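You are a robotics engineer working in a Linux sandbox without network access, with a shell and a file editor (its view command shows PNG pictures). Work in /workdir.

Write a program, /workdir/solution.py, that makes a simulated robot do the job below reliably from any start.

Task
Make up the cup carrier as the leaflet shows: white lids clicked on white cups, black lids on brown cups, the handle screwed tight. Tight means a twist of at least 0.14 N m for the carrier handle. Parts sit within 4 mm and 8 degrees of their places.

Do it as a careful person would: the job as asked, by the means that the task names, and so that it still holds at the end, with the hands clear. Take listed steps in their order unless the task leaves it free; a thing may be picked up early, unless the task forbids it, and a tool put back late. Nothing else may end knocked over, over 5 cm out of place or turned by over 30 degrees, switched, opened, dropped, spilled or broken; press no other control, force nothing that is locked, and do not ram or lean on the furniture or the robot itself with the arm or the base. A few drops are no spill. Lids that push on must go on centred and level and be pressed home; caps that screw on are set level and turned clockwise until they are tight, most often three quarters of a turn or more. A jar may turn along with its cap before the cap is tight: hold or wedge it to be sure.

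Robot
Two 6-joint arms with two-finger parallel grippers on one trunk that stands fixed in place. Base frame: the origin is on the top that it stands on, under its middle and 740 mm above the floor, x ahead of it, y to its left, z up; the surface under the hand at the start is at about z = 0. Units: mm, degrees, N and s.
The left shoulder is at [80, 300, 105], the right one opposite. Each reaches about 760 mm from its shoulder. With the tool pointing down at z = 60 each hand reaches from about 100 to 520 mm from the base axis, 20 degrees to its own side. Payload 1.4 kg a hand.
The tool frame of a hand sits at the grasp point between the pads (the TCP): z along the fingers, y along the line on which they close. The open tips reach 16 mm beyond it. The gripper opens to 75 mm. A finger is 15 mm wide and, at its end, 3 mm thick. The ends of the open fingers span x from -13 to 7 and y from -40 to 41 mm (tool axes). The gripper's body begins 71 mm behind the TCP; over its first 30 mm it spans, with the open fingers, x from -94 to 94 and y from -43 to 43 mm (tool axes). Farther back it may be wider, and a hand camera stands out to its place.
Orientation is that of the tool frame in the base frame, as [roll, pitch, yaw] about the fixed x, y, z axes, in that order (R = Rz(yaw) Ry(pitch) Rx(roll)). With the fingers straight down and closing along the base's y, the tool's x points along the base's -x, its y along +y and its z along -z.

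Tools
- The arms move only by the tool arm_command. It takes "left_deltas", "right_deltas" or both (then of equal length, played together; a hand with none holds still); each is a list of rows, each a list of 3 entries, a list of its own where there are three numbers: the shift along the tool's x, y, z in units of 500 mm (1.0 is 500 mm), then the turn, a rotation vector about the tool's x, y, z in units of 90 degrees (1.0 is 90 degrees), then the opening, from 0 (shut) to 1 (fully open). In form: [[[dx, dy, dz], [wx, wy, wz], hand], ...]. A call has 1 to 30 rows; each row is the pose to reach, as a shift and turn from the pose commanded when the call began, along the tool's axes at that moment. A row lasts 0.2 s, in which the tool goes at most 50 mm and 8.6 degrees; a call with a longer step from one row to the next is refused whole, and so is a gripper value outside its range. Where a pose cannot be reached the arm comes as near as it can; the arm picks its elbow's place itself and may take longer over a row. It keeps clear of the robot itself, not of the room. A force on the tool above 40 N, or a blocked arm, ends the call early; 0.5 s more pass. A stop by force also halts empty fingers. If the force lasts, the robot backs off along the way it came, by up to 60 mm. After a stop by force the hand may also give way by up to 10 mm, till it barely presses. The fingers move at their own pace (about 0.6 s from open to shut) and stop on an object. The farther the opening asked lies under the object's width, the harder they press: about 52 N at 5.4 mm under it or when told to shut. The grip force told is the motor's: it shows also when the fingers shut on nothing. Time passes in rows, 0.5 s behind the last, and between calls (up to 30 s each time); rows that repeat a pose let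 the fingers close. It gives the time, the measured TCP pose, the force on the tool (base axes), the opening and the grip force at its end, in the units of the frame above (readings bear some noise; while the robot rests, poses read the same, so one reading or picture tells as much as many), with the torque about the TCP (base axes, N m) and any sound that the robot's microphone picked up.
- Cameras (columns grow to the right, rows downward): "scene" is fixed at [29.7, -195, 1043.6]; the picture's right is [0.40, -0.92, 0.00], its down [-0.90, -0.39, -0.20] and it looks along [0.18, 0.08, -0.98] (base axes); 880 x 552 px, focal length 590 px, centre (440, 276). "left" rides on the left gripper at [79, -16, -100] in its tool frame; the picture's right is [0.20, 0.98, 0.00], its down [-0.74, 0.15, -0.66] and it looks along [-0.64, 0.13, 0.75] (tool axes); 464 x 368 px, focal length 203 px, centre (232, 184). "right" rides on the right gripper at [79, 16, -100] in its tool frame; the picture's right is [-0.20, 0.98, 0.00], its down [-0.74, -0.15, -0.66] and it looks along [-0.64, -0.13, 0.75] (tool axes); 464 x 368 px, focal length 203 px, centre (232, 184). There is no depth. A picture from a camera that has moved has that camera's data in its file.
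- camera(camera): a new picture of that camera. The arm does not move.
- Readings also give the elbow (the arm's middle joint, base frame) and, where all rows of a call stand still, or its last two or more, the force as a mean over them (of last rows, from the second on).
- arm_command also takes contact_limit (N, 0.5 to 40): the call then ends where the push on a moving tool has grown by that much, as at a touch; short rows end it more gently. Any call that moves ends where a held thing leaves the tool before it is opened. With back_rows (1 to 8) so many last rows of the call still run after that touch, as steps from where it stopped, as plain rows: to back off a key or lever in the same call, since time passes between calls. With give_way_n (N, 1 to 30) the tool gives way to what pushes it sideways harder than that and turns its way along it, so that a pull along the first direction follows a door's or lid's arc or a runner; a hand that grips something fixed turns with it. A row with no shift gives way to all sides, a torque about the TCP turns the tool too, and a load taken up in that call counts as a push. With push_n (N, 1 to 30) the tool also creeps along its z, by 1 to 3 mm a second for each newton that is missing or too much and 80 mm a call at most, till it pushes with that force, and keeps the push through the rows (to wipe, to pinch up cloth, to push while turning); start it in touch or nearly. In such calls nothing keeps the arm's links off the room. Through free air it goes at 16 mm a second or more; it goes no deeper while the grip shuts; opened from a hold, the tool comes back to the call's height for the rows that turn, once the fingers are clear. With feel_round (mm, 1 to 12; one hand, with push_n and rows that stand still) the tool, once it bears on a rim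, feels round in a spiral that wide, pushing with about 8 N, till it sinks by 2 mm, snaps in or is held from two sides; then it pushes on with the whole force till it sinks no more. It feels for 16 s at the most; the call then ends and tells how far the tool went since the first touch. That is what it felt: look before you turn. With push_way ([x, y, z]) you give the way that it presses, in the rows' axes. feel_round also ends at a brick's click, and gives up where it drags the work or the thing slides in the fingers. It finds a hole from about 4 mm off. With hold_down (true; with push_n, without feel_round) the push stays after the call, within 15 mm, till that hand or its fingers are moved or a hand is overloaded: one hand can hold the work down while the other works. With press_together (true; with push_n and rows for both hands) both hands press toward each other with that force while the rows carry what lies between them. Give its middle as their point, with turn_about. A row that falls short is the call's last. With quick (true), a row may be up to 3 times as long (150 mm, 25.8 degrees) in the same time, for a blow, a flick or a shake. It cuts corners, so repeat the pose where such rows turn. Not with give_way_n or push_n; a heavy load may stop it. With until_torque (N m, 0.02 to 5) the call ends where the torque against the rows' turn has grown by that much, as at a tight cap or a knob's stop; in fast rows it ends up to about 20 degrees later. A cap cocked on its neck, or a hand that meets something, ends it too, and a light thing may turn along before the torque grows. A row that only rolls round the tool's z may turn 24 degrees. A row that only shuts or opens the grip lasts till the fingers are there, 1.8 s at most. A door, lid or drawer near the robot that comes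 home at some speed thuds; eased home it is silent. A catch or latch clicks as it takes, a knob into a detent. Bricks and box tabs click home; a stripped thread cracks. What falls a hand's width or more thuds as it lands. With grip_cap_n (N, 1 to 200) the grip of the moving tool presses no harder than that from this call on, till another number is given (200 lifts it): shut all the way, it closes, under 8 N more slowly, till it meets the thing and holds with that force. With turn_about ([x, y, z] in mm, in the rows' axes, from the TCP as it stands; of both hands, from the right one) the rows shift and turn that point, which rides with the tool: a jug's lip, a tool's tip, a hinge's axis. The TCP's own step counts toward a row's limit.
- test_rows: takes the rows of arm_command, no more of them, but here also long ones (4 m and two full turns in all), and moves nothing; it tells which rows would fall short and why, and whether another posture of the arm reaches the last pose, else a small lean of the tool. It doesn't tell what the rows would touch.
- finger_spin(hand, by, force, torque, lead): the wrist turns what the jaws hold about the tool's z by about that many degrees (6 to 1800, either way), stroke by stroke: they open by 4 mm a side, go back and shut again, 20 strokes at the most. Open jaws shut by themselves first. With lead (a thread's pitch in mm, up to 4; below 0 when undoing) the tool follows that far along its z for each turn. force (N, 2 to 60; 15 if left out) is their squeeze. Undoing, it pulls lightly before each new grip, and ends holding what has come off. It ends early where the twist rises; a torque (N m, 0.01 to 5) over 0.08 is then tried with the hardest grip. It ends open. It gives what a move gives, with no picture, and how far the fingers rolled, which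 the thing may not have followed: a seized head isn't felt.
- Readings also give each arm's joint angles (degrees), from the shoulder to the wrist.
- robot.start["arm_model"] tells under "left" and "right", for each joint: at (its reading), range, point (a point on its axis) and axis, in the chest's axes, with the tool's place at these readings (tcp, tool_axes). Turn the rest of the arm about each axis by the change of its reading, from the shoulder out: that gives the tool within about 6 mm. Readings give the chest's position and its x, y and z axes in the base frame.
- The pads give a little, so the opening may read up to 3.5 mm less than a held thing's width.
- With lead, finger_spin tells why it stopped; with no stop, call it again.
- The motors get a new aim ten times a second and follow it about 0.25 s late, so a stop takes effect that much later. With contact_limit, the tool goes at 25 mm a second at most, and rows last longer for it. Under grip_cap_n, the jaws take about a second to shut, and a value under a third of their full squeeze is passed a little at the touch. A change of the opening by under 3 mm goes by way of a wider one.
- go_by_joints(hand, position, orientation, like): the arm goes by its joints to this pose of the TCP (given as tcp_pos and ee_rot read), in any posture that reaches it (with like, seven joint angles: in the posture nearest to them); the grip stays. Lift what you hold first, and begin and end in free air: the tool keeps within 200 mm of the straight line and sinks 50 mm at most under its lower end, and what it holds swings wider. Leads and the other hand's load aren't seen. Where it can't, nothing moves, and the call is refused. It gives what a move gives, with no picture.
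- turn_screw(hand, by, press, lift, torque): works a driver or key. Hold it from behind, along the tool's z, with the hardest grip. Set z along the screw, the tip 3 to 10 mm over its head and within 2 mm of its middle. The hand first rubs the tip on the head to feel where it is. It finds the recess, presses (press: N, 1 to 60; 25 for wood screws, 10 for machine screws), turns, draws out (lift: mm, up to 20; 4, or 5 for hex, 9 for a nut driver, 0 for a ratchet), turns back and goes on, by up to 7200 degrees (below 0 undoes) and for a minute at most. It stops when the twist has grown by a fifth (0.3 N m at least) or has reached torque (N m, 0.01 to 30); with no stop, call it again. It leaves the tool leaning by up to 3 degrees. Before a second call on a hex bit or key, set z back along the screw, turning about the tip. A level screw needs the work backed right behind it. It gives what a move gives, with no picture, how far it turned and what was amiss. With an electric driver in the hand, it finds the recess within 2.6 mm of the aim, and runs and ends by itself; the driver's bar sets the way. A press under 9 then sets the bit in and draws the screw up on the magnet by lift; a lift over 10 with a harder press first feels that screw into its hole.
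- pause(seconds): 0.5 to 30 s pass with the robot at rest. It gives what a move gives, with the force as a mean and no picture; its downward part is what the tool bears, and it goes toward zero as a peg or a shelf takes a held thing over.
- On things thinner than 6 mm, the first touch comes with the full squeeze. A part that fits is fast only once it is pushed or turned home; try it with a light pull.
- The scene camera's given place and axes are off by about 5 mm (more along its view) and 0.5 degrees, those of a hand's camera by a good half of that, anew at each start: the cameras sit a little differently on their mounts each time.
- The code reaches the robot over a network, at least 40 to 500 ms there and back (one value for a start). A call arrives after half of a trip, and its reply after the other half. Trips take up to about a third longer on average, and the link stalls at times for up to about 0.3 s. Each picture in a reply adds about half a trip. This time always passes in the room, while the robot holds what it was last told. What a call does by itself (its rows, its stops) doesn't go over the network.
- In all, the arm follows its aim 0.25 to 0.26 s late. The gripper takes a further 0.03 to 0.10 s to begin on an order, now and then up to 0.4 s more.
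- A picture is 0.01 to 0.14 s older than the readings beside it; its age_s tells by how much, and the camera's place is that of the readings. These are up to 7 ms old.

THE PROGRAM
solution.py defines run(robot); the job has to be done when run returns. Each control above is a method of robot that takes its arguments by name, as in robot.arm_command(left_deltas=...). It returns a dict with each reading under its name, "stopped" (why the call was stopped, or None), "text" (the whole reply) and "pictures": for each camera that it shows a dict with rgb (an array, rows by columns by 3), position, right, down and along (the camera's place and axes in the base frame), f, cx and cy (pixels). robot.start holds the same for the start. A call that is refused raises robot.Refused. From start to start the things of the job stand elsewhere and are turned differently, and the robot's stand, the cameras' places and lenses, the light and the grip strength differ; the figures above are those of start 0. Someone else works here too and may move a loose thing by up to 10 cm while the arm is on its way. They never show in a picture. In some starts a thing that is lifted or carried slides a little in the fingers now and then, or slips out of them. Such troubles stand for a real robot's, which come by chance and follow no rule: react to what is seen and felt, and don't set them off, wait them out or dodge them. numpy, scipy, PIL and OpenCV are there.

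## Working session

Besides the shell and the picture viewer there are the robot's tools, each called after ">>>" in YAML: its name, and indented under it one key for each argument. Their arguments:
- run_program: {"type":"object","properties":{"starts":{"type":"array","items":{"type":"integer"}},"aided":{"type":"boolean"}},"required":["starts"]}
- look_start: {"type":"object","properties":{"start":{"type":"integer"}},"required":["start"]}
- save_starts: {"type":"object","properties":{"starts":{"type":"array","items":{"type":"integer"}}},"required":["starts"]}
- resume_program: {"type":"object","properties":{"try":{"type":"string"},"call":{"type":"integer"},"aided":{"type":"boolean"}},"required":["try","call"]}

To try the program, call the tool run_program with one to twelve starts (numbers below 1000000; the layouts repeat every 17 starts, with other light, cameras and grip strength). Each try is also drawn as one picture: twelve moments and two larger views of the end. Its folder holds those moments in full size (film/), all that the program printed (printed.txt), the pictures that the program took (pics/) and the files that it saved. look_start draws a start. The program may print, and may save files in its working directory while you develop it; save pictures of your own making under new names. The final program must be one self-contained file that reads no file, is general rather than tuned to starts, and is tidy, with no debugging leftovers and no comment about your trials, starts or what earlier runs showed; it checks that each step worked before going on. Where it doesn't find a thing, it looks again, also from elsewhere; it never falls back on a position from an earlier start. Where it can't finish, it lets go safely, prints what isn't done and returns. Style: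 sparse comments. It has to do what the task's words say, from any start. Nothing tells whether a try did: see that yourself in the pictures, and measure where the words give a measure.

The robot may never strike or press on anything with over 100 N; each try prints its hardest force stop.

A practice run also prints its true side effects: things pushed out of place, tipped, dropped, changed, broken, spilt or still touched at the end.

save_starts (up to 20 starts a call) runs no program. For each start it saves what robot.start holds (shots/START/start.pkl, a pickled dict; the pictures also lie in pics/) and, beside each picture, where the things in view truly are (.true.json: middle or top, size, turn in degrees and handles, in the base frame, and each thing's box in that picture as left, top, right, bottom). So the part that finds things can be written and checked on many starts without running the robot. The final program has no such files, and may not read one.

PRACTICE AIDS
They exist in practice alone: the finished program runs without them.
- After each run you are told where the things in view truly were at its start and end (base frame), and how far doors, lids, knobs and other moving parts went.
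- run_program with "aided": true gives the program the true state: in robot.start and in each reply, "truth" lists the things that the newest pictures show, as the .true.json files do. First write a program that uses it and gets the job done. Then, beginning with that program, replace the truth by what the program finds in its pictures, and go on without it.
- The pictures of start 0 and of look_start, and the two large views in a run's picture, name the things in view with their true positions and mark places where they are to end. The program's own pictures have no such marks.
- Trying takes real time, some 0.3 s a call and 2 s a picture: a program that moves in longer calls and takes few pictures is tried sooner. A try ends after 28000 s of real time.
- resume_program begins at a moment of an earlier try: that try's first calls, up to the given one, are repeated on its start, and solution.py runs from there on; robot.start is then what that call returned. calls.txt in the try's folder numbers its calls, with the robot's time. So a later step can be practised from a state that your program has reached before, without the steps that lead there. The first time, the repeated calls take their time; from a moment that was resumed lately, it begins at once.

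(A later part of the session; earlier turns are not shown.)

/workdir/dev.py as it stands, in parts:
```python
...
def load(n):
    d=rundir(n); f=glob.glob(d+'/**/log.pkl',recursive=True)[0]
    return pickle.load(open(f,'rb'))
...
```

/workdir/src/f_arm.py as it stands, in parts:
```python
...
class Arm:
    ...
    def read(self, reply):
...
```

```bash
cd /workdir && python3 - <<'E'
exec(open('dev.py').read())
L=load((12,0))
print([(n,o['right_opening'],o['right_grasp_force']) for n,name,kw,o in L if name=='arm_command' and 40<n<130])
E
```

```text
[(41, 74.9, 0.0), (42, 74.9, 0.1), (43, 48.9, 4.2), (44, 48.9, 4.3), (45, 48.9, 4.6), (47, 48.9, 4.5), (48, 48.9, 4.8), (49, 48.9, 4.2), (52, 48.9, 4.0), (53, 44.6, 10.2), (54, 44.5, 8.5), (56, 44.5, 9.4), (58, 44.5, 8.3), (60, 44.5, 8.4), (62, 44.5, 9.3), (64, 44.3, 8.2), (66, 44.3, 8.3), (68, 44.3, 8.1), (70, 44.3, 9.3), (71, 44.3, 8.1), (73, 44.3, 8.7), (75, 44.3, 8.4), (77, 44.8, 7.9), (79, 44.5, 8.3), (81, 44.5, 8.2), (83, 44.5, 8.5), (85, 44.5, 8.7), (87, 44.5, 8.7), (88, 44.5, 8.2), (90, 44.5, 8.7), (91, 44.5, 8.8), (92, 44.5, 8.3), (93, 44.5, 8.4), (95, 44.5, 8.9), (96, 44.5, 8.7), (97, 44.5, 8.5), (98, 44.5, 8.3), (100, 44.5, 7.9), (102, 44.5, 8.9), (104, 44.5, 8.3), (106, 44.5, 7.9), (107, 44.5, 8.7), (110, 44.5, 8.5), (112, 44.2, 6.3), (114, 44.2, 7.0), (116, 44.2, 6.5), (118, 44.2, 7.0), (120, 44.2, 6.7), (122, 44.2, 6.7), (124, 44.2, 6.6), (125, 44.2, 6.5), (127, 44.2, 6.4), (129, 44.2, 6.9)]
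```

```bash
cd /workdir; ls; ls src; wc -l src/*; cat mk.sh; cat src/a_geom.py src/b_body.py src/c_view.py
```

```text
__pycache__
dev.py
mk.sh
old
ov.py
pics
runs
shots
solution.py
src
start0
tmp
a_geom.py
b_body.py
c_view.py
d_world.py
e_scene.py
f_arm.py
g_plan.py
h_job.py
y_dev.py
z_dev.py
  195 src/a_geom.py
   94 src/b_body.py
  148 src/c_view.py
  158 src/d_world.py
  322 src/e_scene.py
  241 src/f_arm.py
   86 src/g_plan.py
  435 src/h_job.py
   30 src/y_dev.py
   34 src/z_dev.py
 1743 total
#!/bin/bash
cd /workdir; cat src/[a-x]_*.py $1 src/y_dev.py src/z_dev.py > solution.py; python3 -m py_compile solution.py
"""Makes up the cup carrier: cups into their rings, lids clicked on, the handle screwed tight."""
import itertools

import cv2
import numpy as np
from scipy import linalg, ndimage
from scipy.spatial import ConvexHull
from scipy.spatial.transform import Rotation

UP = np.array([0.0, 0.0, 1.0])


# ---------------------------------------------------------------- geometry

def rot(axis, degrees):
    a = np.radians(degrees)
    k = "xyz".index(axis)
    i, j = (k + 1) % 3, (k + 2) % 3
    R = np.zeros(np.shape(a) + (3, 3))
    R[..., k, k] = 1
    R[..., i, i] = R[..., j, j] = np.cos(a)
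    R[..., j, i] = np.sin(a)
    R[..., i, j] = -np.sin(a)
    return R


def turned(vector):
    return cv2.Rodrigues(np.radians(np.asarray(vector, float)))[0]


def turn_of(R):
    return Rotation.from_matrix(R[:3, :3]).as_rotvec(degrees=True)


def pose(R=np.eye(3), p=(0, 0, 0)):
    T = np.zeros(np.broadcast_shapes(np.shape(R)[:-2], np.shape(p)[:-1]) + (4, 4))
    T[..., :3, :3], T[..., :3, 3], T[..., 3, 3] = R, p, 1
    return T


def inv(T):
    return pose(T[:3, :3].T, -T[:3, :3].T @ T[:3, 3])


def apply(T, points):
    return np.asarray(points, float) @ T[:3, :3].T + T[:3, 3]


def shifted(T, by):
    return pose(T[..., :3, :3], T[..., :3, 3] + by)


def about(point, R):
    return pose(R, point - R @ point)


def blend(A, B, t):
    R = A[:3, :3] @ turned(t * turn_of(A[:3, :3].T @ B[:3, :3]))
    return pose(R, A[:3, 3] + t * (B[:3, 3] - A[:3, 3]))


def norm(v):
    return np.linalg.norm(v, axis=-1)


def unit(v):
    v = np.asarray(v, float)
    return v / np.maximum(norm(v), 1e-9)[..., None]


def wrap(degrees, period=360.0):
    return (degrees + period / 2) % period - period / 2


def heading(v):
    return np.degrees(np.arctan2(v[1], v[0]))


def angle_between(a, b):
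    return np.degrees(np.arccos(np.clip(unit(a) @ unit(b), -1, 1)))


def aligning(a, b):
    """The least rotation that takes direction a to direction b."""
    axis = np.cross(a, b)
    if norm(axis) < 1e-6:
        axis = np.cross(a, [0.6, 0.8, 0.01])
    return turned(unit(axis) * angle_between(a, b))


def circle(radius, z=0.0, n=48):
    a = np.arange(n) * 2 * np.pi / n
    return np.c_[radius * np.cos(a), radius * np.sin(a), np.full(n, float(z))]


def lathe(*profile):
    return np.vstack([circle(radius, z) for radius, z in profile])


def box(x, y, z):
    return np.array(list(itertools.product(x, y, z)), float)


def twists(R, pivot):
    """Motion of space per mm of shift along, and per degree of turn about, axes R at a pivot."""
    turn = np.radians(R)
    return np.block([[R, np.cross(pivot, turn.T).T], [np.zeros((3, 3)), turn]])


# ---------------------------------------------------------------- kinematics

SHOULDER = np.array([20.0, 0.0, 105.0])
UPPER_ARM = np.array([0.0, 0.0, 264.0])
FOREARM = np.array([-60.0, 0.0, 245.0])
WRIST = np.array([0.0, 0.0, 74.0])
TOOL = np.array([44.0, 0.0, 166.3])
JOINT_AXES = "zyyyxz"
MID_POSTURE = np.array([0.0, 15.0, 95.0, 60.0, 0.0, 0.0])


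class Chain:
    """One arm's six joints, counted alike for both sides, and what is known of its errors.

    The state holds a shift and turn for each link and for the camera, then each joint's
    error of scale, then each joint's passing error.
    """

    def __init__(self, side, model):
        s = 1.0 if side == "right" else -1.0
        self.signs = np.array([s, 1, 1, 1, s, s])
        self.foot = np.array([*model["point"][0][:2], 0.0])
        ends = np.array([self.angles(end) for end in np.array(model["range"]).T])
        self.low, self.high = ends.min(0), ends.max(0)
        self.low[2] = 26.0
        self.ideal = pose(p=np.array([self.foot, SHOULDER, UPPER_ARM, FOREARM, WRIST, 0 * UP, [78.8, 16.4 * s, -100]]))
        self.ideal[6, :3, :3] = rot("z", 90 + 11.72 * s) @ rot("x", -41.08)
        self.slop = np.array([0.17, 0.1, 0.1, 0.15, 0.1, 0.1])
        links = np.tile([1.5, 1.5, 1.5, 0.7, 0.7, 0.7], (6, 1))
        links[range(6), [3 + "xyz".index(a) for a in JOINT_AXES]] = [1, 1.5, 1.5, 2.5, 2, 2.5]
        self.spread = np.r_[links.ravel(), [2, 2, 4], [0.3] * 3, [0.007] * 6, self.slop]
        self.set(np.zeros(len(self.spread)))

    def set(self, state, change=0.0):
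        self.state = state + change
        errors = self.state[:42].reshape(7, 6)
        self.links = self.ideal @ pose([turned(e[3:]) for e in errors], errors[:, :3])

    def angles(self, reading):
        return (np.delete(np.asarray(reading, float), 2) - [0, 0, 0, 0, 90, 0]) * self.signs

    def frames(self, q, true=True):
        """The frame after each joint, then the tool's: as they truly lie, or as the robot reads them."""
        q = np.asarray(q, float)
        if true:
            q = q + self.state[42:48] * (q - MID_POSTURE) + self.state[48:]
        T, out = np.eye(4), []
        for k, axis in enumerate(JOINT_AXES):
            T = T @ (self.links if true else self.ideal)[k] @ pose(rot(axis, q[..., k]))
            out.append(T)
        return out + [T @ pose(p=TOOL)]

    def tool(self, q, true=True):
        return self.frames(q, true)[-1]

    def sway(self, q, camera):
        """Motion of the tool, or of its camera, for each entry of the state."""
        frames = self.frames(q)
        joints = [before @ link for before, link in zip([np.eye(4)] + frames[:5] + frames[6:], self.links)]
        blocks = [twists(T[:3, :3], T[:3, 3]) for T in joints]
        axes = np.array([b[:, 3 + "xyz".index(a)] for b, a in zip(blocks, JOINT_AXES)]).T
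        return np.hstack(blocks[:6] + [blocks[6] * camera, axes * (q - MID_POSTURE), axes])

    def solve(self, T, true=True):
        """Joint readings for tool poses; those out of reach get a negative slack."""
        if true:
            q = self.solve(T, False)
            for _ in range(3):
                q = self.solve(self.tool(q, False) @ np.linalg.inv(self.tool(q)) @ T, False)
            return q
        w = T[..., :3, 3] - T[..., :3, :3] @ TOOL - self.foot
        yaw = np.degrees(np.arctan2(w[..., 1], w[..., 0]))
        M = rot("z", -yaw) @ T[..., :3, :3]
        pitch = np.arctan2(M[..., 0, 2], M[..., 2, 2])
        x = norm(w[..., :2]) - SHOULDER[0] - WRIST[2] * np.sin(pitch)
        z = w[..., 2] - SHOULDER[2] - WRIST[2] * np.cos(pitch)
        a, b = norm(UPPER_ARM), norm(FOREARM)
        bend = np.arccos(np.clip((x * x + z * z - a * a - b * b) / (2 * a * b), -1, 1))
        shoulder = np.arctan2(x, z) - np.arctan2(b * np.sin(bend), a + b * np.cos(bend))
        elbow = bend - np.arctan2(FOREARM[0], FOREARM[2])
        rest = [shoulder, elbow, pitch - shoulder - elbow, -np.arcsin(np.clip(M[..., 1, 2], -1, 1)),
                np.arctan2(M[..., 1, 0], M[..., 1, 1])]
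        return wrap(np.stack([yaw, *np.degrees(rest)], -1))

    def slack(self, q):
        return np.minimum(q - self.low, self.high - q).min(-1)


# ---------------------------------------------------------------- shapes

COMPASS = unit(np.vstack([circle(1, z, 12) for z in (-1, 0, 1)]))


class Solid:
    """A convex piece of a thing."""

    def __init__(self, points, colour=None):
        self.points, self.colour = np.asarray(points, float), colour
        self.middle = (self.points.min(0) + self.points.max(0)) / 2
        self.radius = norm(self.points - self.middle).max()
        faces = ConvexHull(self.points[::4] if len(self.points) > 90 else self.points).equations[:, :3]
        self.normals = unit(np.unique(np.vstack([faces, COMPASS]).round(2), axis=0))
        self.offsets = (self.points @ self.normals.T).max(0)

    def distance(self, p):
        return (p @ self.normals.T - self.offsets).max(-1)

    def blocks(self, eye, points, margin):
        """Which of the lines from the eye to these points pass through it."""
        start = self.normals @ eye - self.offsets - margin
        rate = (points - eye) @ self.normals.T
        t = -start / np.where(np.abs(rate) < 1e-9, 1e-9, rate)
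        return np.where(rate < 0, t, 0).max(1) < np.where(rate >= 0, t, 1).min(1)


class Shape:
    """Solids, painted rings (middle, radius, side, colour) and the point by which it is spotted."""

    def __init__(self, name, solids, middle, rings=(), noise=0.5):
        self.name, self.solids, self.rings, self.noise = name, solids, rings, noise
        self.middle = np.array(middle, float)
        self.points = np.vstack([s.points for s in solids])

    def distance(self, p):
        return np.min([s.distance(p) for s in self.solids], axis=0)


CARRIER_TOP = 34.0
CARRIER_FLOOR = 6.0
STUD_TOP = 48.0
CUP_HEIGHT = 57.0
BAR_HEIGHT = 100.0
WELLS = [(np.array([41.0 * x, 41.0 * y, 0.0]), "white" if x == y else "tan") for x in (1, -1) for y in (1, -1)]

CARRIER = Shape("carrier", [Solid(box((-82, 82), (-82, 82), (0, CARRIER_TOP)), "thing"),
                            Solid(lathe((2.5, CARRIER_TOP), (2.5, STUD_TOP)))], (0, 0, CARRIER_TOP),
                [(at + 34.4 * UP, radius, side, colour) for at, colour in WELLS
                 for radius, side in ((31.5, 1), (25.5, -1))], noise=0.2)
CUP = Shape("cup", [Solid(lathe((19.8, 0), (26.3, 55)), "paper"),
                    Solid(lathe((27.3, 54.5), (28, 55.7), (27.3, CUP_HEIGHT)), "paper")], (0, 0, 32))
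WHITE_LID, BLACK_LID = (Shape("lid", [Solid(lathe((29.9, 0), (29, 5.5)), colour),
                                      Solid(lathe((26.2, 5.5), (23.1, 16.8)), colour)], (0, 0, 7))
                        for colour in ("white", "black"))
HANDLE = Shape("handle", [Solid(lathe((8, -27.8), (9.9, -26), (9.9, 26), (8, 27.8))[:, ::-1] + BAR_HEIGHT * UP, "brown"),
                          Solid(lathe((4.9, 10), (4.9, 92)), "steel"),
                          Solid(lathe((6.9, 0), (6.9, 11.5)), "steel")], BAR_HEIGHT * UP)
BLOCK = Shape("block", [Solid(box((-27.8, 27.8), (-27.8, 27.8), (0, 15.6)), "brown"), Solid(lathe((2, 15), (2, 26)))], (0, 0, 10))
LEAFLET = Shape("leaflet", [Solid(np.vstack([box((-210, 210), (0, 193), [0]), box((-210, 210), [154], [265])]))],
                (0, 90, 100))
MAST = Shape("mast", [Solid(lathe((52, 0), (52, 50), (40, 110))),
                      Solid(np.vstack([circle(26, 80), circle(26, 545) - [163, 0, 0]])),
                      Solid(box((-190, -70), (-62, 62), (540, 705)))], (0, 0, 0))
ARM_FOOT = Shape("foot", [Solid(box((-38, 38), (-102, 102), (0, 20))), Solid(lathe((45, 0), (55, 140)))], (0, 0, 0))
EYE = Shape("camera", [Solid(box((-20, 20), (-20, 20), (-20, 20)))], (0, 0, 0))
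WALL = Shape("wall", [Solid(box((-1500, 1500), (0, 300), (0, 1500)))], (0, 0, 0))

FINGER_TIP = np.vstack([box((-5.7, 6.2), (0, 2.7), [15.6]), box((-29.2, 6.9), (0, 7.5), [-14.4])])
FINGER_ROOT = np.vstack([FINGER_TIP[4:], box([7], (0, 23), (-50, -68)), box([-95], (0, 23), (-50, -68))])
PALM = np.vstack([box((-92, 7), (-43, 43), (-61, -71)), box((-92, 7), (-43, 43), [-110])])
FINGER_BALLS = np.array([(x, y, z, r) for xs, y, z, r in (
    ((-2.5, 3.5), 1.5, 13.5, 2.5), ((-11, -4, 3.5), 2.2, 4, 3), ((-21, -9, 2.5), 3.2, -8, 4),
    ((-32, -16, 1), 5.5, -22, 6), ((-50, -34, -18, -2), 8.5, -38, 9),
    ((-85, -65, -45, -25, -5), 12, -57, 12)) for x in xs], float)
PALM_BALLS = np.array([(x, y, -76, 15) for x in (-80, -56, -32, -8) for y in (-28, 0, 28)]
                      + [(-44, 0, z, 31) for z in (-110, -140, -168)] + [(-82, 0, -92, 16)], float)
CAMERA_BALLS = np.array([(79, 16, -102, 19), (50, 12, -104, 8), (25, 9, -105, 8), (0, 6, -107, 8)], float)
LINK_BALLS = {
    3: np.array([(-52, 0, 74, 32), (-78, 0, 74, 32), (-35, 0, 35, 28), (0, 0, 0, 42)], float),
    2: np.array([(-60, 0, z, 36) for z in range(10, 240, 45)] + [(0, 0, 0, 45)], float),
    1: np.array([(0, 0, z, 36) for z in range(240, 50, -45)], float)}


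def both_fingers(part, opening):
    one = part + np.eye(part.shape[1])[1] * opening / 2
    return [one, one * (1 - 2 * np.eye(part.shape[1])[1])]


def moved(T, balls):
    centres = balls[:, :3] @ np.swapaxes(T[..., :3, :3], -1, -2) + T[..., None, :3, 3]
    return np.concatenate([centres, np.broadcast_to(balls[:, 3:], centres.shape[:-1] + (1,))], -1)


# ---------------------------------------------------------------- pictures

def ramp(x, start, end):
    return np.clip((x - start) / (end - start), 0, 1)


def sample(image, uv):
    flat = np.asarray(uv, np.float32).reshape(-1, 2)
    padded = np.vstack([flat, np.zeros((1024 - len(flat) % 1024, 2), np.float32)]).reshape(-1, 1024, 2)
    values = cv2.remap(image, padded, None, cv2.INTER_LINEAR, borderMode=cv2.BORDER_REPLICATE)
    return values.reshape(-1, *image.shape[2:])[:len(flat)].reshape(uv.shape[:-1] + image.shape[2:])


def table_colour(rgb):
    """The commonest green of a picture, or None if it shows too little of the table."""
    logs = np.log(rgb + 6)
    green = (2 * logs[..., 1] - logs[..., 0] - logs[..., 2] > 0.26) & (rgb[..., 1] > 45) \
        & (rgb[..., 1] > rgb[..., 0]) & (rgb[..., 1] > rgb[..., 2])
    return np.median(rgb[green], axis=0) if green.mean() > 0.04 else None


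def colour_maps(rgb, table):
    """How much each pixel looks like each material, with the table as the white balance."""
    logs = np.log(rgb + 6) - np.log(table + 6)
    red, blue = logs[..., 0] - logs[..., 1], logs[..., 2] - logs[..., 1]
    light = rgb[..., 1] / table[1]
    green = ramp(np.hypot(red, blue), 0.17, 0.09) * ramp(light, 0.15, 0.3)
    brown = ramp(red - blue, 0.17, 0.32) * (1 - green)
    grey = (1 - green) * (1 - brown)
    maps = {"table": green, "thing": 1 - green, "brown": brown, "white": grey * ramp(light, 0.35, 0.55),
            "black": (1 - 0.7 * brown) * np.maximum((1 - green) * ramp(light, 0.6, 0.35), ramp(light, 0.42, 0.28)),
            "tan": brown * ramp(light, 0.4, 0.65), "paper": (1 - green) * ramp(light + 0.08 * brown, 0.25, 0.5),
            "steel": np.full_like(green, 0.6)}
    # Dark things look thinner than they are.
    return {name: cv2.dilate(m.astype(np.float32), None, iterations=int(name in ("black", "brown")))
            for name, m in maps.items()}


class View:
    def __init__(self, picture, last_table):
        raw = np.asarray(picture["rgb"], np.float32)
        self.rgb = cv2.GaussianBlur(raw, (0, 0), 0.6)
        self.linear = cv2.GaussianBlur((raw / 255) ** 2.2, (0, 0), 0.6)
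        self.f = picture["f"]
        self.centre = np.array([picture["cx"], picture["cy"]]) - 0.5
        self.size = np.array(raw.shape[1::-1])
        axes = np.array([picture["right"], picture["down"], picture["along"]], float).T
        self.given = pose(Rotation.from_matrix(axes).as_matrix(), picture["position"])
        self.pose = self.given
        self.table = table_colour(self.rgb)
        if self.table is None:
            self.table = last_table
        self.maps = colour_maps(self.rgb, self.table)
        self.clear = np.ones(raw.shape[:2], np.float32)

    def pixels(self, in_camera):
        return self.centre + self.f * in_camera[..., :2] / np.maximum(in_camera[..., 2:], 1.0)

    def project(self, points):
        return self.pixels(apply(inv(self.pose), points))

    def on_plane(self, uv, z):
        rays = np.concatenate([(uv - self.centre) / self.f, np.ones_like(uv[..., :1])], -1) @ self.pose[:3, :3].T
        return self.pose[:3, 3] + rays * (z - self.pose[2, 3]) / np.minimum(rays[..., 2:], -1e-3)

    def slopes(self, points, normals):
        """How points move along these normals in the picture for a small motion of space."""
        p = apply(inv(self.pose), points)
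        along = np.c_[normals, -(normals * p[:, :2]).sum(1) / p[:, 2]] * self.f / p[:, 2:] @ self.pose[:3, :3].T
        return np.c_[along, np.cross(points, along)]

    def shows(self, uv):
        inside = ((uv > 2) & (uv < self.size - 3)).all(-1)
        return inside & (sample(self.clear, uv) > 0.5)

    def paint(self, image, points, value):
        """Fills the patch that the hull of these points covers."""
        p = apply(inv(self.pose), points)
        ahead, behind = p[p[:, 2] > 15], p[p[:, 2] <= 15]
        if len(ahead) and len(behind):
            a, b = ahead[:, None], behind[None]
            ahead = np.vstack([ahead, (a + (b - a) * (a[..., 2:] - 15) / (a - b)[..., 2:]).reshape(-1, 3)])
        if len(ahead):
            cv2.fillConvexPoly(image, cv2.convexHull(self.pixels(ahead).round().astype(np.int32)), value)

    def outline(self, shape, T):
        """Points of a shape (in its own frame) on the edges that it shows, their outward normals, their colours."""
        to_camera = inv(self.pose) @ T
        solids = [s for s in shape.solids if s.colour and apply(to_camera, s.points)[:, 2].min() > 10]
        corners = [self.pixels(apply(to_camera, s.points)) for s in solids]
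        hulls = [cv2.convexHull(uv.astype(np.float32), returnPoints=False)[:, 0] for uv in corners]
        sides = [uv[np.roll(h, -1)] - uv[h] for uv, h in zip(corners, hulls)]
        outward = [unit(d[:, ::-1] * [1, -1]) for d in sides]
        parts = [(np.zeros((0, 3)), np.zeros((0, 2)), np.full(0, ""))]
        for k, (solid, hull) in enumerate(zip(solids, hulls)):
            run = np.r_[0, np.cumsum(norm(sides[k]))]
            at = np.arange(1, run[-1], max(2.0, run[-1] / 130))
            i = np.searchsorted(run, at) - 1
            share = ((at - run[i]) / (run[i + 1] - run[i]))[:, None]
            points = solid.points[hull[i]] * (1 - share) + solid.points[np.roll(hull, -1)[i]] * share
            uv = self.pixels(apply(to_camera, points))
            free = np.ones(len(uv), bool)
            for j in set(range(len(solids))) - {k}:
                free &= (uv @ outward[j].T - (corners[j][hulls[j]] * outward[j]).sum(1)).max(1) > 0
            parts.append((points[free], outward[k][i][free], np.full(free.sum(), solid.colour)))
        for middle, radius, side, colour in shape.rings:
            points = circle(radius) + middle
            p = apply(to_camera, points)
            if p[:, 2].min() > 10:
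                uv = self.pixels(p)
                along = unit(np.roll(uv, -1, 0) - np.roll(uv, 1, 0))
                parts.append((points, side * along[:, ::-1] * [-1, 1], np.full(len(uv), colour)))
        return [np.concatenate(column) for column in zip(*parts)]

    def match(self, uv, normals, colours, reach):
        """The shift in the picture at which an outline fits best, and how well (0 to 1)."""
        gap = np.clip(np.ptp(uv, axis=0).max() / 30, 1.5, 2.5)
        steps = np.arange(-int(reach / gap), int(reach / gap) + 1) * gap
        shifts = np.stack(np.meshgrid(steps, steps), -1).reshape(-1, 1, 2)
        scores = []
        for colour in set(colours) - {"steel"}:
            k = np.flatnonzero(colours == colour)[::1 + len(uv) // 120]
            inner, outer = (sample(self.maps[colour], uv[k] + d * normals[k] + shifts) for d in (-gap, gap))
            scores.append(np.where(self.shows(uv[k] + shifts), inner * (1 - outer), 0.25))
        if not scores:
            return np.zeros(2), 0.0
        scores = np.hstack(scores).mean(1)
        best = np.argmax(scores - 0.08 * norm(shifts[:, 0]) / max(reach, 1))
        return shifts[best, 0], scores[best]

    def edges(self, uv, normals, colour, reach):
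        """Offsets along the normals at which a patch of this colour ends, and how distinct each is."""
        steps = np.arange(-reach - 2, reach + 2.1, 0.5)
        line = uv[:, None] + steps[:, None] * normals[:, None]
        rgb, inner = sample(self.linear, line), sample(self.maps[colour], line)
        slope = norm(rgb[:, 2:] - rgb[:, :-2])[:, 2:-2]
        mid = slope[:, 1:-1]
        contrast = mid / (norm(rgb[:, 4:-4]) + 0.02)
        fit = (0.1 + inner[:, 1:-7]) * (1.25 - inner[:, 7:-1])
        peak = (mid >= slope[:, :-2]) & (mid > slope[:, 2:])
        strength = peak * fit * contrast / (contrast + 0.15)
        best = np.argmax(strength * np.exp(-0.5 * (steps[4:-4] / reach) ** 2), axis=1)
        rows = np.arange(len(uv))
        before, at, after = (slope[rows, best + k] for k in range(3))
        fine = np.clip(0.5 * (after - before) / np.maximum(2 * at - before - after, 1e-6), -1, 1)
        return steps[4:-4][best] + 0.5 * fine, strength[rows, best]
```

```bash
cd /workdir; cat src/d_world.py
```

```text
# ---------------------------------------------------------------- where things are

FAR_OFF = (40, 40, 0.15, 0.15, 0.15, 25)
RIGID = (0, 0, 0, 0, 0, 0)
# How far a thing may have got since it was last seen, from the likeliest to the least likely.
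STANDING = [RIGID, (2.5, 2.5, 0, 0, 0, 4), (10, 10, 0, 0, 0, 8)]
LYING = [RIGID, (3, 3, 1, 3, 3, 4), (10, 10, 3, 5, 5, 8)]
FITTED = [(0.05, 0.05, 0, 0, 0, 0), (1.5, 1.5, 1.5, 3, 3, 3)]
HELD = [(0.2, 0.1, 0.2, 0.2, 0.5, 0.2), (2.5, 0.5, 2.5, 3, 6, 3), (6, 0.5, 6, 8, 15, 6)]


class Thing:
    """A pose with its uncertainty, in the room or relative to what holds it."""

    def __init__(self, shape, local, parent=None):
        self.shape, self.state, self.parent = shape, local, parent
        self.span = None
        self.votes = {"white": 0.0, "tan": 0.0}
        self.verdict, self.credit = "hidden", 0

    @property
    def pose(self):
        return self.state if self.parent is None else self.parent.pose @ self.state

    @property
    def at(self):
        return self.pose[:3, 3]

    @property
    def middle(self):
        return apply(self.pose, self.shape.middle)

    @property
    def lean(self):
        return angle_between(self.pose[:3, 2], UP)

    @property
    def colour(self):
        return max(self.votes, key=self.votes.get) if self.shape is CUP else self.shape.solids[0].colour

    @property
    def freedom(self):
        if self.parent is None:
            return LYING if 3 < self.lean < 177 else STANDING
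        return FITTED if isinstance(self.parent, Thing) else HELD

    def distance(self, points):
        return self.shape.distance(apply(inv(self.pose), points))

    def pivot(self, state):
        return np.zeros(3) if self.freedom is HELD else apply(state, self.shape.middle * (self.freedom is LYING))

    def set(self, state, change):
        self.state = shifted(about(self.pivot(state), turned(change[3:])) @ state, change[:3])

    def sway(self):
        frame = np.eye(4) if self.parent is None else self.parent.pose
        own = [(self.span, twists(frame[:3, :3], apply(frame, self.pivot(self.state))))] if self.span else []
        return own if self.parent is None else own + self.parent.sway()


class Belief:
    """A Kalman filter over the arms' errors, the cameras and the things together."""

    def __init__(self):
        self.nodes = []
        self.cov = np.zeros((0, 0))

    def add(self, node, spread):
        node.span = slice(len(self.cov), len(self.cov) + len(spread))
        self.cov = linalg.block_diag(self.cov, np.diag(np.square(spread)))
        self.nodes.append(node)
        return node

    def loosen(self, node, spread, keep=1.0):
        k = np.arange(node.span.start, node.span.stop)[-len(spread):]
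        self.cov[k] *= keep
        self.cov[:, k] *= keep
        self.cov[k, k] += np.square(spread)

    def fit(self, view, thing, visible, reach, least=0.55, bound=30.0):
        """Fits a thing's outline to a picture and, if that agrees with the belief, takes it in."""
        before = {node: node.state for node in self.nodes}
        change = np.zeros(len(self.cov))
        quality = surprise = 0.0
        for step, width in enumerate((reach, 6, 4, 3, 2, 2)):
            points, normals, colours = visible()
            if len(points) < 12:
                quality = 0.0
                break
            world = apply(thing.pose, points)
            uv = view.project(world)
            if step == 0:
                shift, _ = view.match(uv, normals, colours, width)
                offsets, weights = normals @ shift, np.full(len(uv), 0.1)
            else:
                offsets, strength = np.zeros((2, len(uv)))
                for colour in set(colours):
                    k = colours == colour
                    offsets[k], strength[k] = view.edges(uv[k], normals[k], colour, width)
                weights = ramp(strength, 0.08, 0.35)
                quality = np.mean(ramp(strength, 0.08, 0.25) * (np.abs(offsets) < 1.0))
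            rows = view.slopes(world, normals)
            relative = self.relative(view, thing)
            spread = self.cov @ relative.T
            prior = linalg.block_diag(relative @ spread, 0.25 ** 2)
            aim = offsets + rows @ relative @ change
            rows = np.c_[rows, np.ones(len(rows))]
            weights = weights / (thing.shape.noise ** 2 * max(1.0, len(uv) / 30))
            miss = offsets * (step > 0)
            for scale in (1.0, 0.5, 0.25):
                weighted = rows.T * weights / (1 + (miss / (scale * width)) ** 2) ** 2
                gain = np.linalg.solve(np.eye(7) + weighted @ rows @ prior, weighted)
                miss = aim - rows @ prior @ gain @ aim
            pull = (gain @ aim)[:6]
            change, surprise = spread @ pull, pull @ prior[:6, :6] @ pull
            self.update(before, change, view)
        note("    fit", thing.shape.name, len(points), quality, surprise) if VERBOSE else None  # dev
        if quality < least or surprise > bound:
            self.update(before, 0 * change, view)
            return False
        self.cov -= spread @ (gain @ rows)[:6, :6] @ spread.T
        self.cov = (self.cov + self.cov.T) / 2
        return True

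    def update(self, before, change, view):
        for node, state in before.items():
            if node.state is not state or change[node.span].any():
                node.set(state, change[node.span])
        view.pose = view.eye.pose

    def relative(self, view, thing):
        out = np.zeros((6, len(self.cov)))
        for sign, parts in ((1, thing.sway()), (-1, view.eye.sway())):
            for span, block in parts:
                out[:, span] += sign * block
        return out

    def doubt(self, view, thing):
        """How far off, in pixels, the thing may be from where it is expected."""
        rows = view.slopes(np.array([thing.middle] * 2), np.eye(2)) @ self.relative(view, thing)
        return np.sqrt(max(np.linalg.eigvalsh(rows @ self.cov @ rows.T)[-1], 0))


class HandEye:
    """A hand's camera at one posture."""

    def __init__(self, chain, q):
        self.chain, self.q = chain, q

    @property
    def pose(self):
        return self.chain.tool(self.q) @ self.chain.links[6]

    def sway(self):
        return [(self.chain.span, self.chain.sway(self.q, True))]
```

```bash
cd /workdir; cat src/e_scene.py
```

```text
WANTED = {CARRIER: 1, CUP: 4, WHITE_LID: 2, BLACK_LID: 2, HANDLE: 1, BLOCK: 1}
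# For a patch of each colour: the shapes it may be, the leans at which they rest, and the headings to try.
GUESSES = {
    "black": [(BLACK_LID, 0, [0]), (BLACK_LID, 180, [0])],
    "white": [(WHITE_LID, 0, [0]), (WHITE_LID, 180, [0]), (CUP, 0, [0]), (CUP, 180, [0]), (CUP, 82, range(0, 360, 20))],
    "brown": [(CUP, 0, [0]), (CUP, 180, [0]), (CUP, 82, range(0, 360, 20)), (BLOCK, 0, range(0, 90, 15)),
              (HANDLE, 0, range(0, 180, 12)), (HANDLE, 88, range(0, 360, 12))]}


def resting(shape, lean, yaw):
    R = rot("z", yaw) @ rot("x", lean)
    return pose(R, -(shape.points @ R[2]).min() * UP)


def search(view, probes, spots, yaws):
    """The level pose at which probes (points, colour) best meet their colours, and how well."""
    def scores(xy, yaw):
        total = 1.0
        for points, colour in probes:
            uv = view.project(points @ rot("z", yaw).T + np.c_[xy, 0 * xy[:, 0]][:, None])
            shown = view.shows(uv)
            total = total * (sample(view.maps[colour], uv) * shown).sum(1) / (shown.sum(1) * 0.8 + len(points) * 0.2)
        return total ** (1 / len(probes))

    for step in (4.0, 1.5, 0.0):
        table = np.array([scores(spots, yaw) for yaw in yaws])
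        i, j = np.unravel_index(table.argmax(), table.shape)
        best = pose(rot("z", yaws[i]), [*spots[j], 0])
        spots = spots[j] + step * np.mgrid[-4:5, -4:5].reshape(2, -1).T
        yaws = yaws[i] + step / 2 * np.arange(-3, 4)
    return best, table.max()


def grid(step):
    return np.mgrid[-100:900:step, -800:800:step].reshape(2, -1).T.astype(float)


class World:
    def __init__(self, robot):
        self.robot = robot
        self.belief = Belief()
        self.arms = {side: Arm(self, side) for side in ("left", "right")}
        self.fixed = [Thing(MAST, pose())] + [Thing(ARM_FOOT, pose(p=a.chain.foot)) for a in self.arms.values()]
        self.things = []
        self.table = None
        self.searching = True
        self.greens = dict.fromkeys(("scene", "left", "right"), np.array([115, 140, 115], np.float32))
        given = View(robot.start["pictures"].get("scene") or robot.camera(camera="scene")["pictures"]["scene"],
                     self.greens["scene"]).given
        self.scene_eye = self.belief.add(Thing(EYE, given), (5, 5, 8, 0.5, 0.5, 0.5))

    def all(self, shape):
        return [t for t in self.things if t.shape is shape]

    def add(self, shape, T, spread=FAR_OFF):
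        self.things.append(self.belief.add(Thing(shape, T), spread))
        return self.things[-1]

    def put(self, thing, T, parent, spread):
        thing.state, thing.parent = (T if parent is None else inv(parent.pose) @ T), parent
        self.belief.loosen(thing, spread, keep=0.0)

    def forget(self, thing):
        note("  forget", thing.shape.name, thing.at)  # dev
        self.things = [t for t in self.things if thing not in (t, t.parent)]

    def unknown_height(self):
        """How high something may stand that has not been found yet."""
        return max((shape.points[:, 2].max() for shape in self.lacking() if shape is not BLOCK), default=0) * self.searching

    def inside_table(self, xy):
        """Distance from the table's edge, positive on it."""
        return -(xy @ self.table.equations[:, :2].T + self.table.equations[:, 2]).max(-1)

    def picture(self, camera):
        view = View(self.robot.camera(camera=camera)["pictures"][camera], self.greens[camera])
        self.greens[camera] = view.table
        own = self.arms.get(camera)
        view.eye = HandEye(own.chain, own.q + own.play) if own else self.scene_eye
        view.pose = view.eye.pose
        for arm in self.arms.values():
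            if arm is own:
                for part in both_fingers(FINGER_TIP, arm.gap) + both_fingers(FINGER_ROOT, arm.gap) + [PALM]:
                    view.paint(view.clear, apply(arm.pose, part), 0)
            else:
                for ball in np.vstack(arm.balls(arm.q, arm.gap)[:3]):
                    view.paint(view.clear, ball[:3] + (ball[3] + 12) * COMPASS, 0)
        view.clear = cv2.erode(view.clear, np.ones((7, 7), np.uint8))
        return view

    def visible(self, view, thing):
        """The part of a thing's outline that nothing hides, and its share of the whole."""
        T = thing.pose
        points, normals, colours = view.outline(thing.shape, T)
        world, eye = apply(T, points), view.pose[:3, 3]
        shown = view.shows(view.project(world))
        rays = unit(world - eye)
        for other in self.things + self.fixed:
            if other is thing or not shown.any():
                continue
            back = inv(other.pose)
            touching = other is thing.parent or other.parent is thing
            for solid in other.shape.solids:
                to_middle = apply(other.pose, solid.middle) - eye
                near = shown & (norm(np.cross(rays, to_middle)) < solid.radius + 3)
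                if near.any():
                    shown[near] = ~solid.blocks(apply(back, eye), apply(back, world[near] - 2 * rays[near]),
                                                0.8 if touching else 2.0)
        return points[shown], normals[shown], colours[shown], shown.sum() / max(len(shown), 1)

    def look(self, camera, first=(), only=False):
        view = self.picture(camera)
        arm = self.arms.get(camera)
        if arm and not arm.calibrated and arm.gap > OPEN - 2:
            self.see_fingers(view, arm)
        self.take_in(view, first, only)
        return view

    def take_in(self, view, first=(), only=False):
        """Fits the known things to a picture; each gets a verdict: seen, hidden, missed or gone."""
        rest = sorted(self.things, key=lambda t: (t.shape is not CARRIER, norm(t.middle - view.pose[:3, 3])))
        for thing in dict.fromkeys(list(first) + ([] if only else rest)):
            thing.verdict = self.refit(view, thing)
            thing.credit = min(2, thing.credit + {"seen": 2, "hidden": 0, "missed": -1, "gone": -3}[thing.verdict])
        draw(self, view)  # dev

    def refit(self, view, thing):
        points, _, _, share = self.visible(view, thing)
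        if share < (0.15 if thing.shape is CARRIER else 0.3) or len(points) < 20:
            return "hidden"
        cov = self.belief.cov.copy()
        for spread, least in zip(thing.freedom, (0.55, 0.65, 0.75)):
            self.belief.loosen(thing, spread)
            reach = np.clip(3 * self.belief.doubt(view, thing), 1, 40)
            if self.belief.fit(view, thing, lambda: self.visible(view, thing)[:3], reach, least):
                if thing.shape is CUP:
                    self.read_colour(view, thing)
                return "seen"
            self.belief.cov = cov.copy()
            if share < 0.4:
                break
        inner = view.project(apply(thing.pose, 0.7 * thing.shape.middle + 0.3 * points))
        bare = sample(view.maps["table"], inner) * view.shows(inner)
        return "hidden" if share < 0.5 else "gone" if bare.mean() > 0.7 else "missed"

    def see_fingers(self, view, arm):
        """Finds from the open fingertips how the camera sits on the hand."""
        for points in both_fingers(FINGER_TIP, OPEN):
            finger = Thing(Shape("finger", [Solid(points, "black")], (0, 0, 0)), pose(), arm)

            def tip():
                parts = view.outline(finger.shape, finger.pose)
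                return [part[parts[0][:, 2] > -12] for part in parts]

            self.belief.fit(view, finger, tip, np.clip(4 * self.belief.doubt(view, finger), 1, 16), 0.7)

    def read_colour(self, view, cup):
        eye = apply(inv(cup.pose), view.pose[:3, 3])
        wall = lathe((21.5, 22), (23, 35), (24, 44))
        facing = (unit(unit(wall * [1, 1, 0]) - 0.15 * UP) * unit(eye - wall)).sum(1) > 0.25
        uv = view.project(apply(cup.pose, wall[facing]))
        if cup.parent is None and len(uv):
            brown = sample(view.maps["brown"], uv)[view.shows(uv)]
            weight = view.f / norm(eye) / len(wall)
            cup.votes["tan"] += weight * brown.sum()
            cup.votes["white"] += weight * (1 - brown).sum()

    def find_room(self, view):
        """Finds the table's outline, the leaflet and the wall behind it."""
        green = cv2.morphologyEx((view.maps["table"] > 0.7).astype(np.uint8), cv2.MORPH_OPEN, np.ones((9, 9), np.uint8))
        spots = view.on_plane(np.argwhere(green[::3, ::3])[:, ::-1] * 3.0, 0)[:, :2]
        self.table = ConvexHull(spots[norm(spots) < 1300])
        sheet = np.array([[1, 0, 0], [0, 0.5, 0.866]])
        across = np.linspace(-200, 200, 17)
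        probes = [
            (np.array([(x, s) for x in across for s in (7, 285)] + [(x, s) for x in (-203, 203) for s in (40, 80, 130)])
             @ sheet, "white"),
            (np.array([(x, -12, 0) for x in across] + [(x, y, 0) for x in (-225, 225) for y in (0, 8, 16)]), "table"),
            (np.array([(-155, 193), (-185, 178), (-135, 168), (-175, 212), (-120, 210), (50, 45), (20, 52), (80, 55),
                       (151, 65), (151, 100), (151, 30), (115, 65), (188, 65)]) @ sheet, "brown")]
        spots = grid(12)
        T, score = search(view, probes, spots[(self.inside_table(spots) > 60) & (np.abs(spots[:, 1]) < 400)
                                              & (spots[:, 0] > 200)], np.arange(-180.0, 1, 5))
        note("leaflet", apply(T, [0, 96.5, 0]), heading(T[:, 0]), score)  # dev
        if score < 0.5:
            return False
        corners = np.c_[self.table.points, np.zeros(len(self.table.points))][self.table.vertices]
        sides = np.roll(corners, 1, 0) - corners
        R = rot("z", max(heading(T[:, 0]) + np.arange(-13, 14), key=lambda yaw: norm(sides) @ np.exp(
            -(wrap(heading(sides.T) - yaw, 90) / 3) ** 2)))
        self.fixed.append(Thing(LEAFLET, T))
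        balls = np.vstack([np.vstack(arm.balls(arm.q, arm.gap)) for arm in self.arms.values()])
        free = np.r_[np.vstack([corners, apply(T, LEAFLET.points)]) @ R[:, 1], balls @ [*R[:, 1], 1]]
        self.fixed.append(Thing(WALL, pose(R, free.max() * R[:, 1])))
        return True

    def find_carrier(self, view):
        rings = [np.vstack([circle(28.5, CARRIER_TOP, 12) + at for at, c in WELLS if c == colour])
                 for colour in ("white", "tan")]
        deck = np.array([(x, y, CARRIER_TOP) for x in (-76, -41, 0, 41, 76) for y in (-76, -41, 0, 41, 76)
                         if abs(x) != abs(y) or abs(x) == 76])
        old = self.all(CARRIER)
        loaded = any(t.parent in old for t in self.things)
        probes = [(deck, "brown"), (deck[np.abs(deck).max(1) == 76] * [1.2, 1.2, 1], "table"), (rings[0], "white")]
        spots = grid(7)
        uv = view.project(np.c_[spots, np.full(len(spots), CARRIER_TOP)])
        spots = spots[(sample(cv2.blur(view.maps["brown"], (41, 41)), uv) > 0.25) & (self.inside_table(spots) > 60)
                      & ((uv > 0) & (uv < view.size)).all(1)]
        if not len(spots):
            return False
        T, score = search(view, probes + [(rings[1], "tan")] * (not loaded), spots, np.arange(0.0, 180, 7.5))
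        note("carrier", T[:3, 3], heading(T[:, 0]), score)  # dev
        if score < 0.5:
            return False
        carrier = old[0] if old else self.add(CARRIER, T)
        before, cov = carrier.state, self.belief.cov.copy()
        self.put(carrier, T if T[:3, 0] @ before[:3, 0] > 0 else T @ pose(rot("z", 180)), None, FAR_OFF)
        if self.belief.fit(view, carrier, lambda: self.visible(view, carrier)[:3], 6):
            carrier.credit = 2
            return True
        carrier.state, self.belief.cov = before, cov
        if not old:
            self.things.remove(carrier)
        return False

    def patches(self, view):
        """Middles and colours of patches over the table that no known thing explains."""
        free = view.clear.copy()
        for thing in self.things + self.fixed:
            for solid in thing.shape.solids:
                view.paint(free, apply(thing.pose, solid.points[::1 + len(solid.points) // 48]), 0)
        free = cv2.erode(free, np.ones((5, 5), np.uint8))
        spots = view.on_plane(np.mgrid[:view.size[0], :view.size[1]].T.astype(float), 20)
        depth = apply(inv(view.pose), spots)[..., 2]
        patch = (view.maps["thing"] * free > 0.5) & (depth < 3.2 * view.f)
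        patch[patch] = self.inside_table(spots[patch][:, :2]) > 10
        width = ndimage.distance_transform_edt(np.pad(patch, 1))[1:-1, 1:-1]
        width *= width * depth / view.f > 6
        for _ in range(16):
            y, x = np.unravel_index(width.argmax(), width.shape)
            radius = width[y, x]
            if radius < 2.5:
                return
            cv2.circle(width, (int(x), int(y)), int(max(1.6 * radius, 22 * view.f / depth[y, x])), 0, -1)
            ring = [x, y] + circle(0.7 * radius, n=12)[:, :2]
            yield np.array([x, y], float), [c for c in GUESSES if sample(view.maps[c], ring).mean() > 0.25]

    def support(self, view, thing, play):
        """How well a picture bears out a thing within so many mm, and how much that picture counts."""
        points, normals, colours, share = self.visible(view, thing)
        steel = colours == "steel"
        if share < 0.4 or (~steel).sum() < 14:
            return 0.0, 0.0
        uv = view.project(apply(thing.pose, points))
        shift, score = view.match(uv, normals, colours, max(2, play * view.f / norm(thing.middle - view.pose[:3, 3])))
        if steel.sum() > 8:
            strength = view.edges(uv[steel] + shift, normals[steel], "steel", 3)[1]
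            score *= 0.6 + 0.4 * ramp(strength, 0.08, 0.2).mean()
        if thing.shape is CUP and apply(inv(thing.pose), view.pose[:3, 3])[2] > 100:
            mouth = view.project(apply(thing.pose, circle(15, CUP_HEIGHT, 8))) + shift
            score *= 1 - 0.5 * sample(view.maps["brown"], mouth).mean()
        return score, share * np.sqrt(len(uv))

    def discover(self, views, play=10):
        """Adds the things that these pictures show and that are not yet known."""
        known = len(self.things)
        for view in views:
            view.pose = view.eye.pose
        for least in (0.75, 0.55):
            for view in views:
                for uv, colours in self.patches(view) if self.lacking() else ():
                    rated = [(self.overall(views, guess, play) - 0.1 * (guess.shape not in self.lacking()), guess)
                             for guess in self.guesses(view, uv, colours)]
                    score, found = max(rated, key=lambda r: r[0], default=(0, None))
                    if score > least and found.shape in self.lacking():
                        note("  found", [(g.shape.name, int(g.lean), round(float(s), 2)) for s, g in sorted(rated, key=lambda r: -r[0])[:2]], found.middle)  # dev
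                        loose = found.shape is HANDLE and found.lean > 45
                        self.add(found.shape, found.pose, (8, 8, 8, 7, 7, 8) if loose else (6, 6, 0.15, 0.15, 0.15, 10))
        for view in views:
            view.pose = view.eye.pose
            self.take_in(view, self.things[known:], only=True)

    def lacking(self):
        return [shape for shape, count in WANTED.items() if len(self.all(shape)) < count]

    def overall(self, views, thing, play):
        scores, weights = np.array([self.support(view, thing, play) for view in views]).T
        return (scores @ weights + 0.5) / (weights.sum() + 1) - 0.08 * (thing.lean > 45)

    def guesses(self, view, uv, colours):
        """For each way of resting, the thing that best explains a patch."""
        best = {}
        for shape, lean, yaws in (guess for colour in colours for guess in GUESSES[colour]):
            tries = []
            for yaw in yaws:
                T, at = resting(shape, lean, yaw), uv
                for play in (16, 5):
                    middle = apply(T, shape.middle)
                    T = shifted(T, view.on_plane(at, middle[2]) - middle)
                    points, normals, kinds = view.outline(shape, T)
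                    if len(points) < 12 or view.pose[2, 3] < middle[2] + 30:
                        break
                    shift, score = view.match(view.project(apply(T, points)), normals, kinds,
                                              min(16, play * view.f / norm(T[:3, 3] - view.pose[:3, 3])))
                    at = at + shift
                    if score < 0.35:
                        break
                else:
                    middle = apply(T, shape.middle)
                    tries.append((score, shifted(T, view.on_plane(at, middle[2]) - middle)))
            things = [Thing(shape, T) for _, T in sorted(tries, key=lambda t: -t[0])[:6 if shape is HANDLE else 1]]
            things = [t for t in things if self.has_room(t)]
            if things:
                best[shape, lean] = max(things, key=lambda t: self.support(view, t, 2)[0])
        return list(best.values())

    def has_room(self, thing):
        return self.inside_table(thing.middle[:2]) > 10 and all(
            other.distance(thing.middle) > (8 if thing.shape is HANDLE or other.shape is HANDLE else 15)
            for other in self.things + self.fixed if other.shape is not WALL)
```

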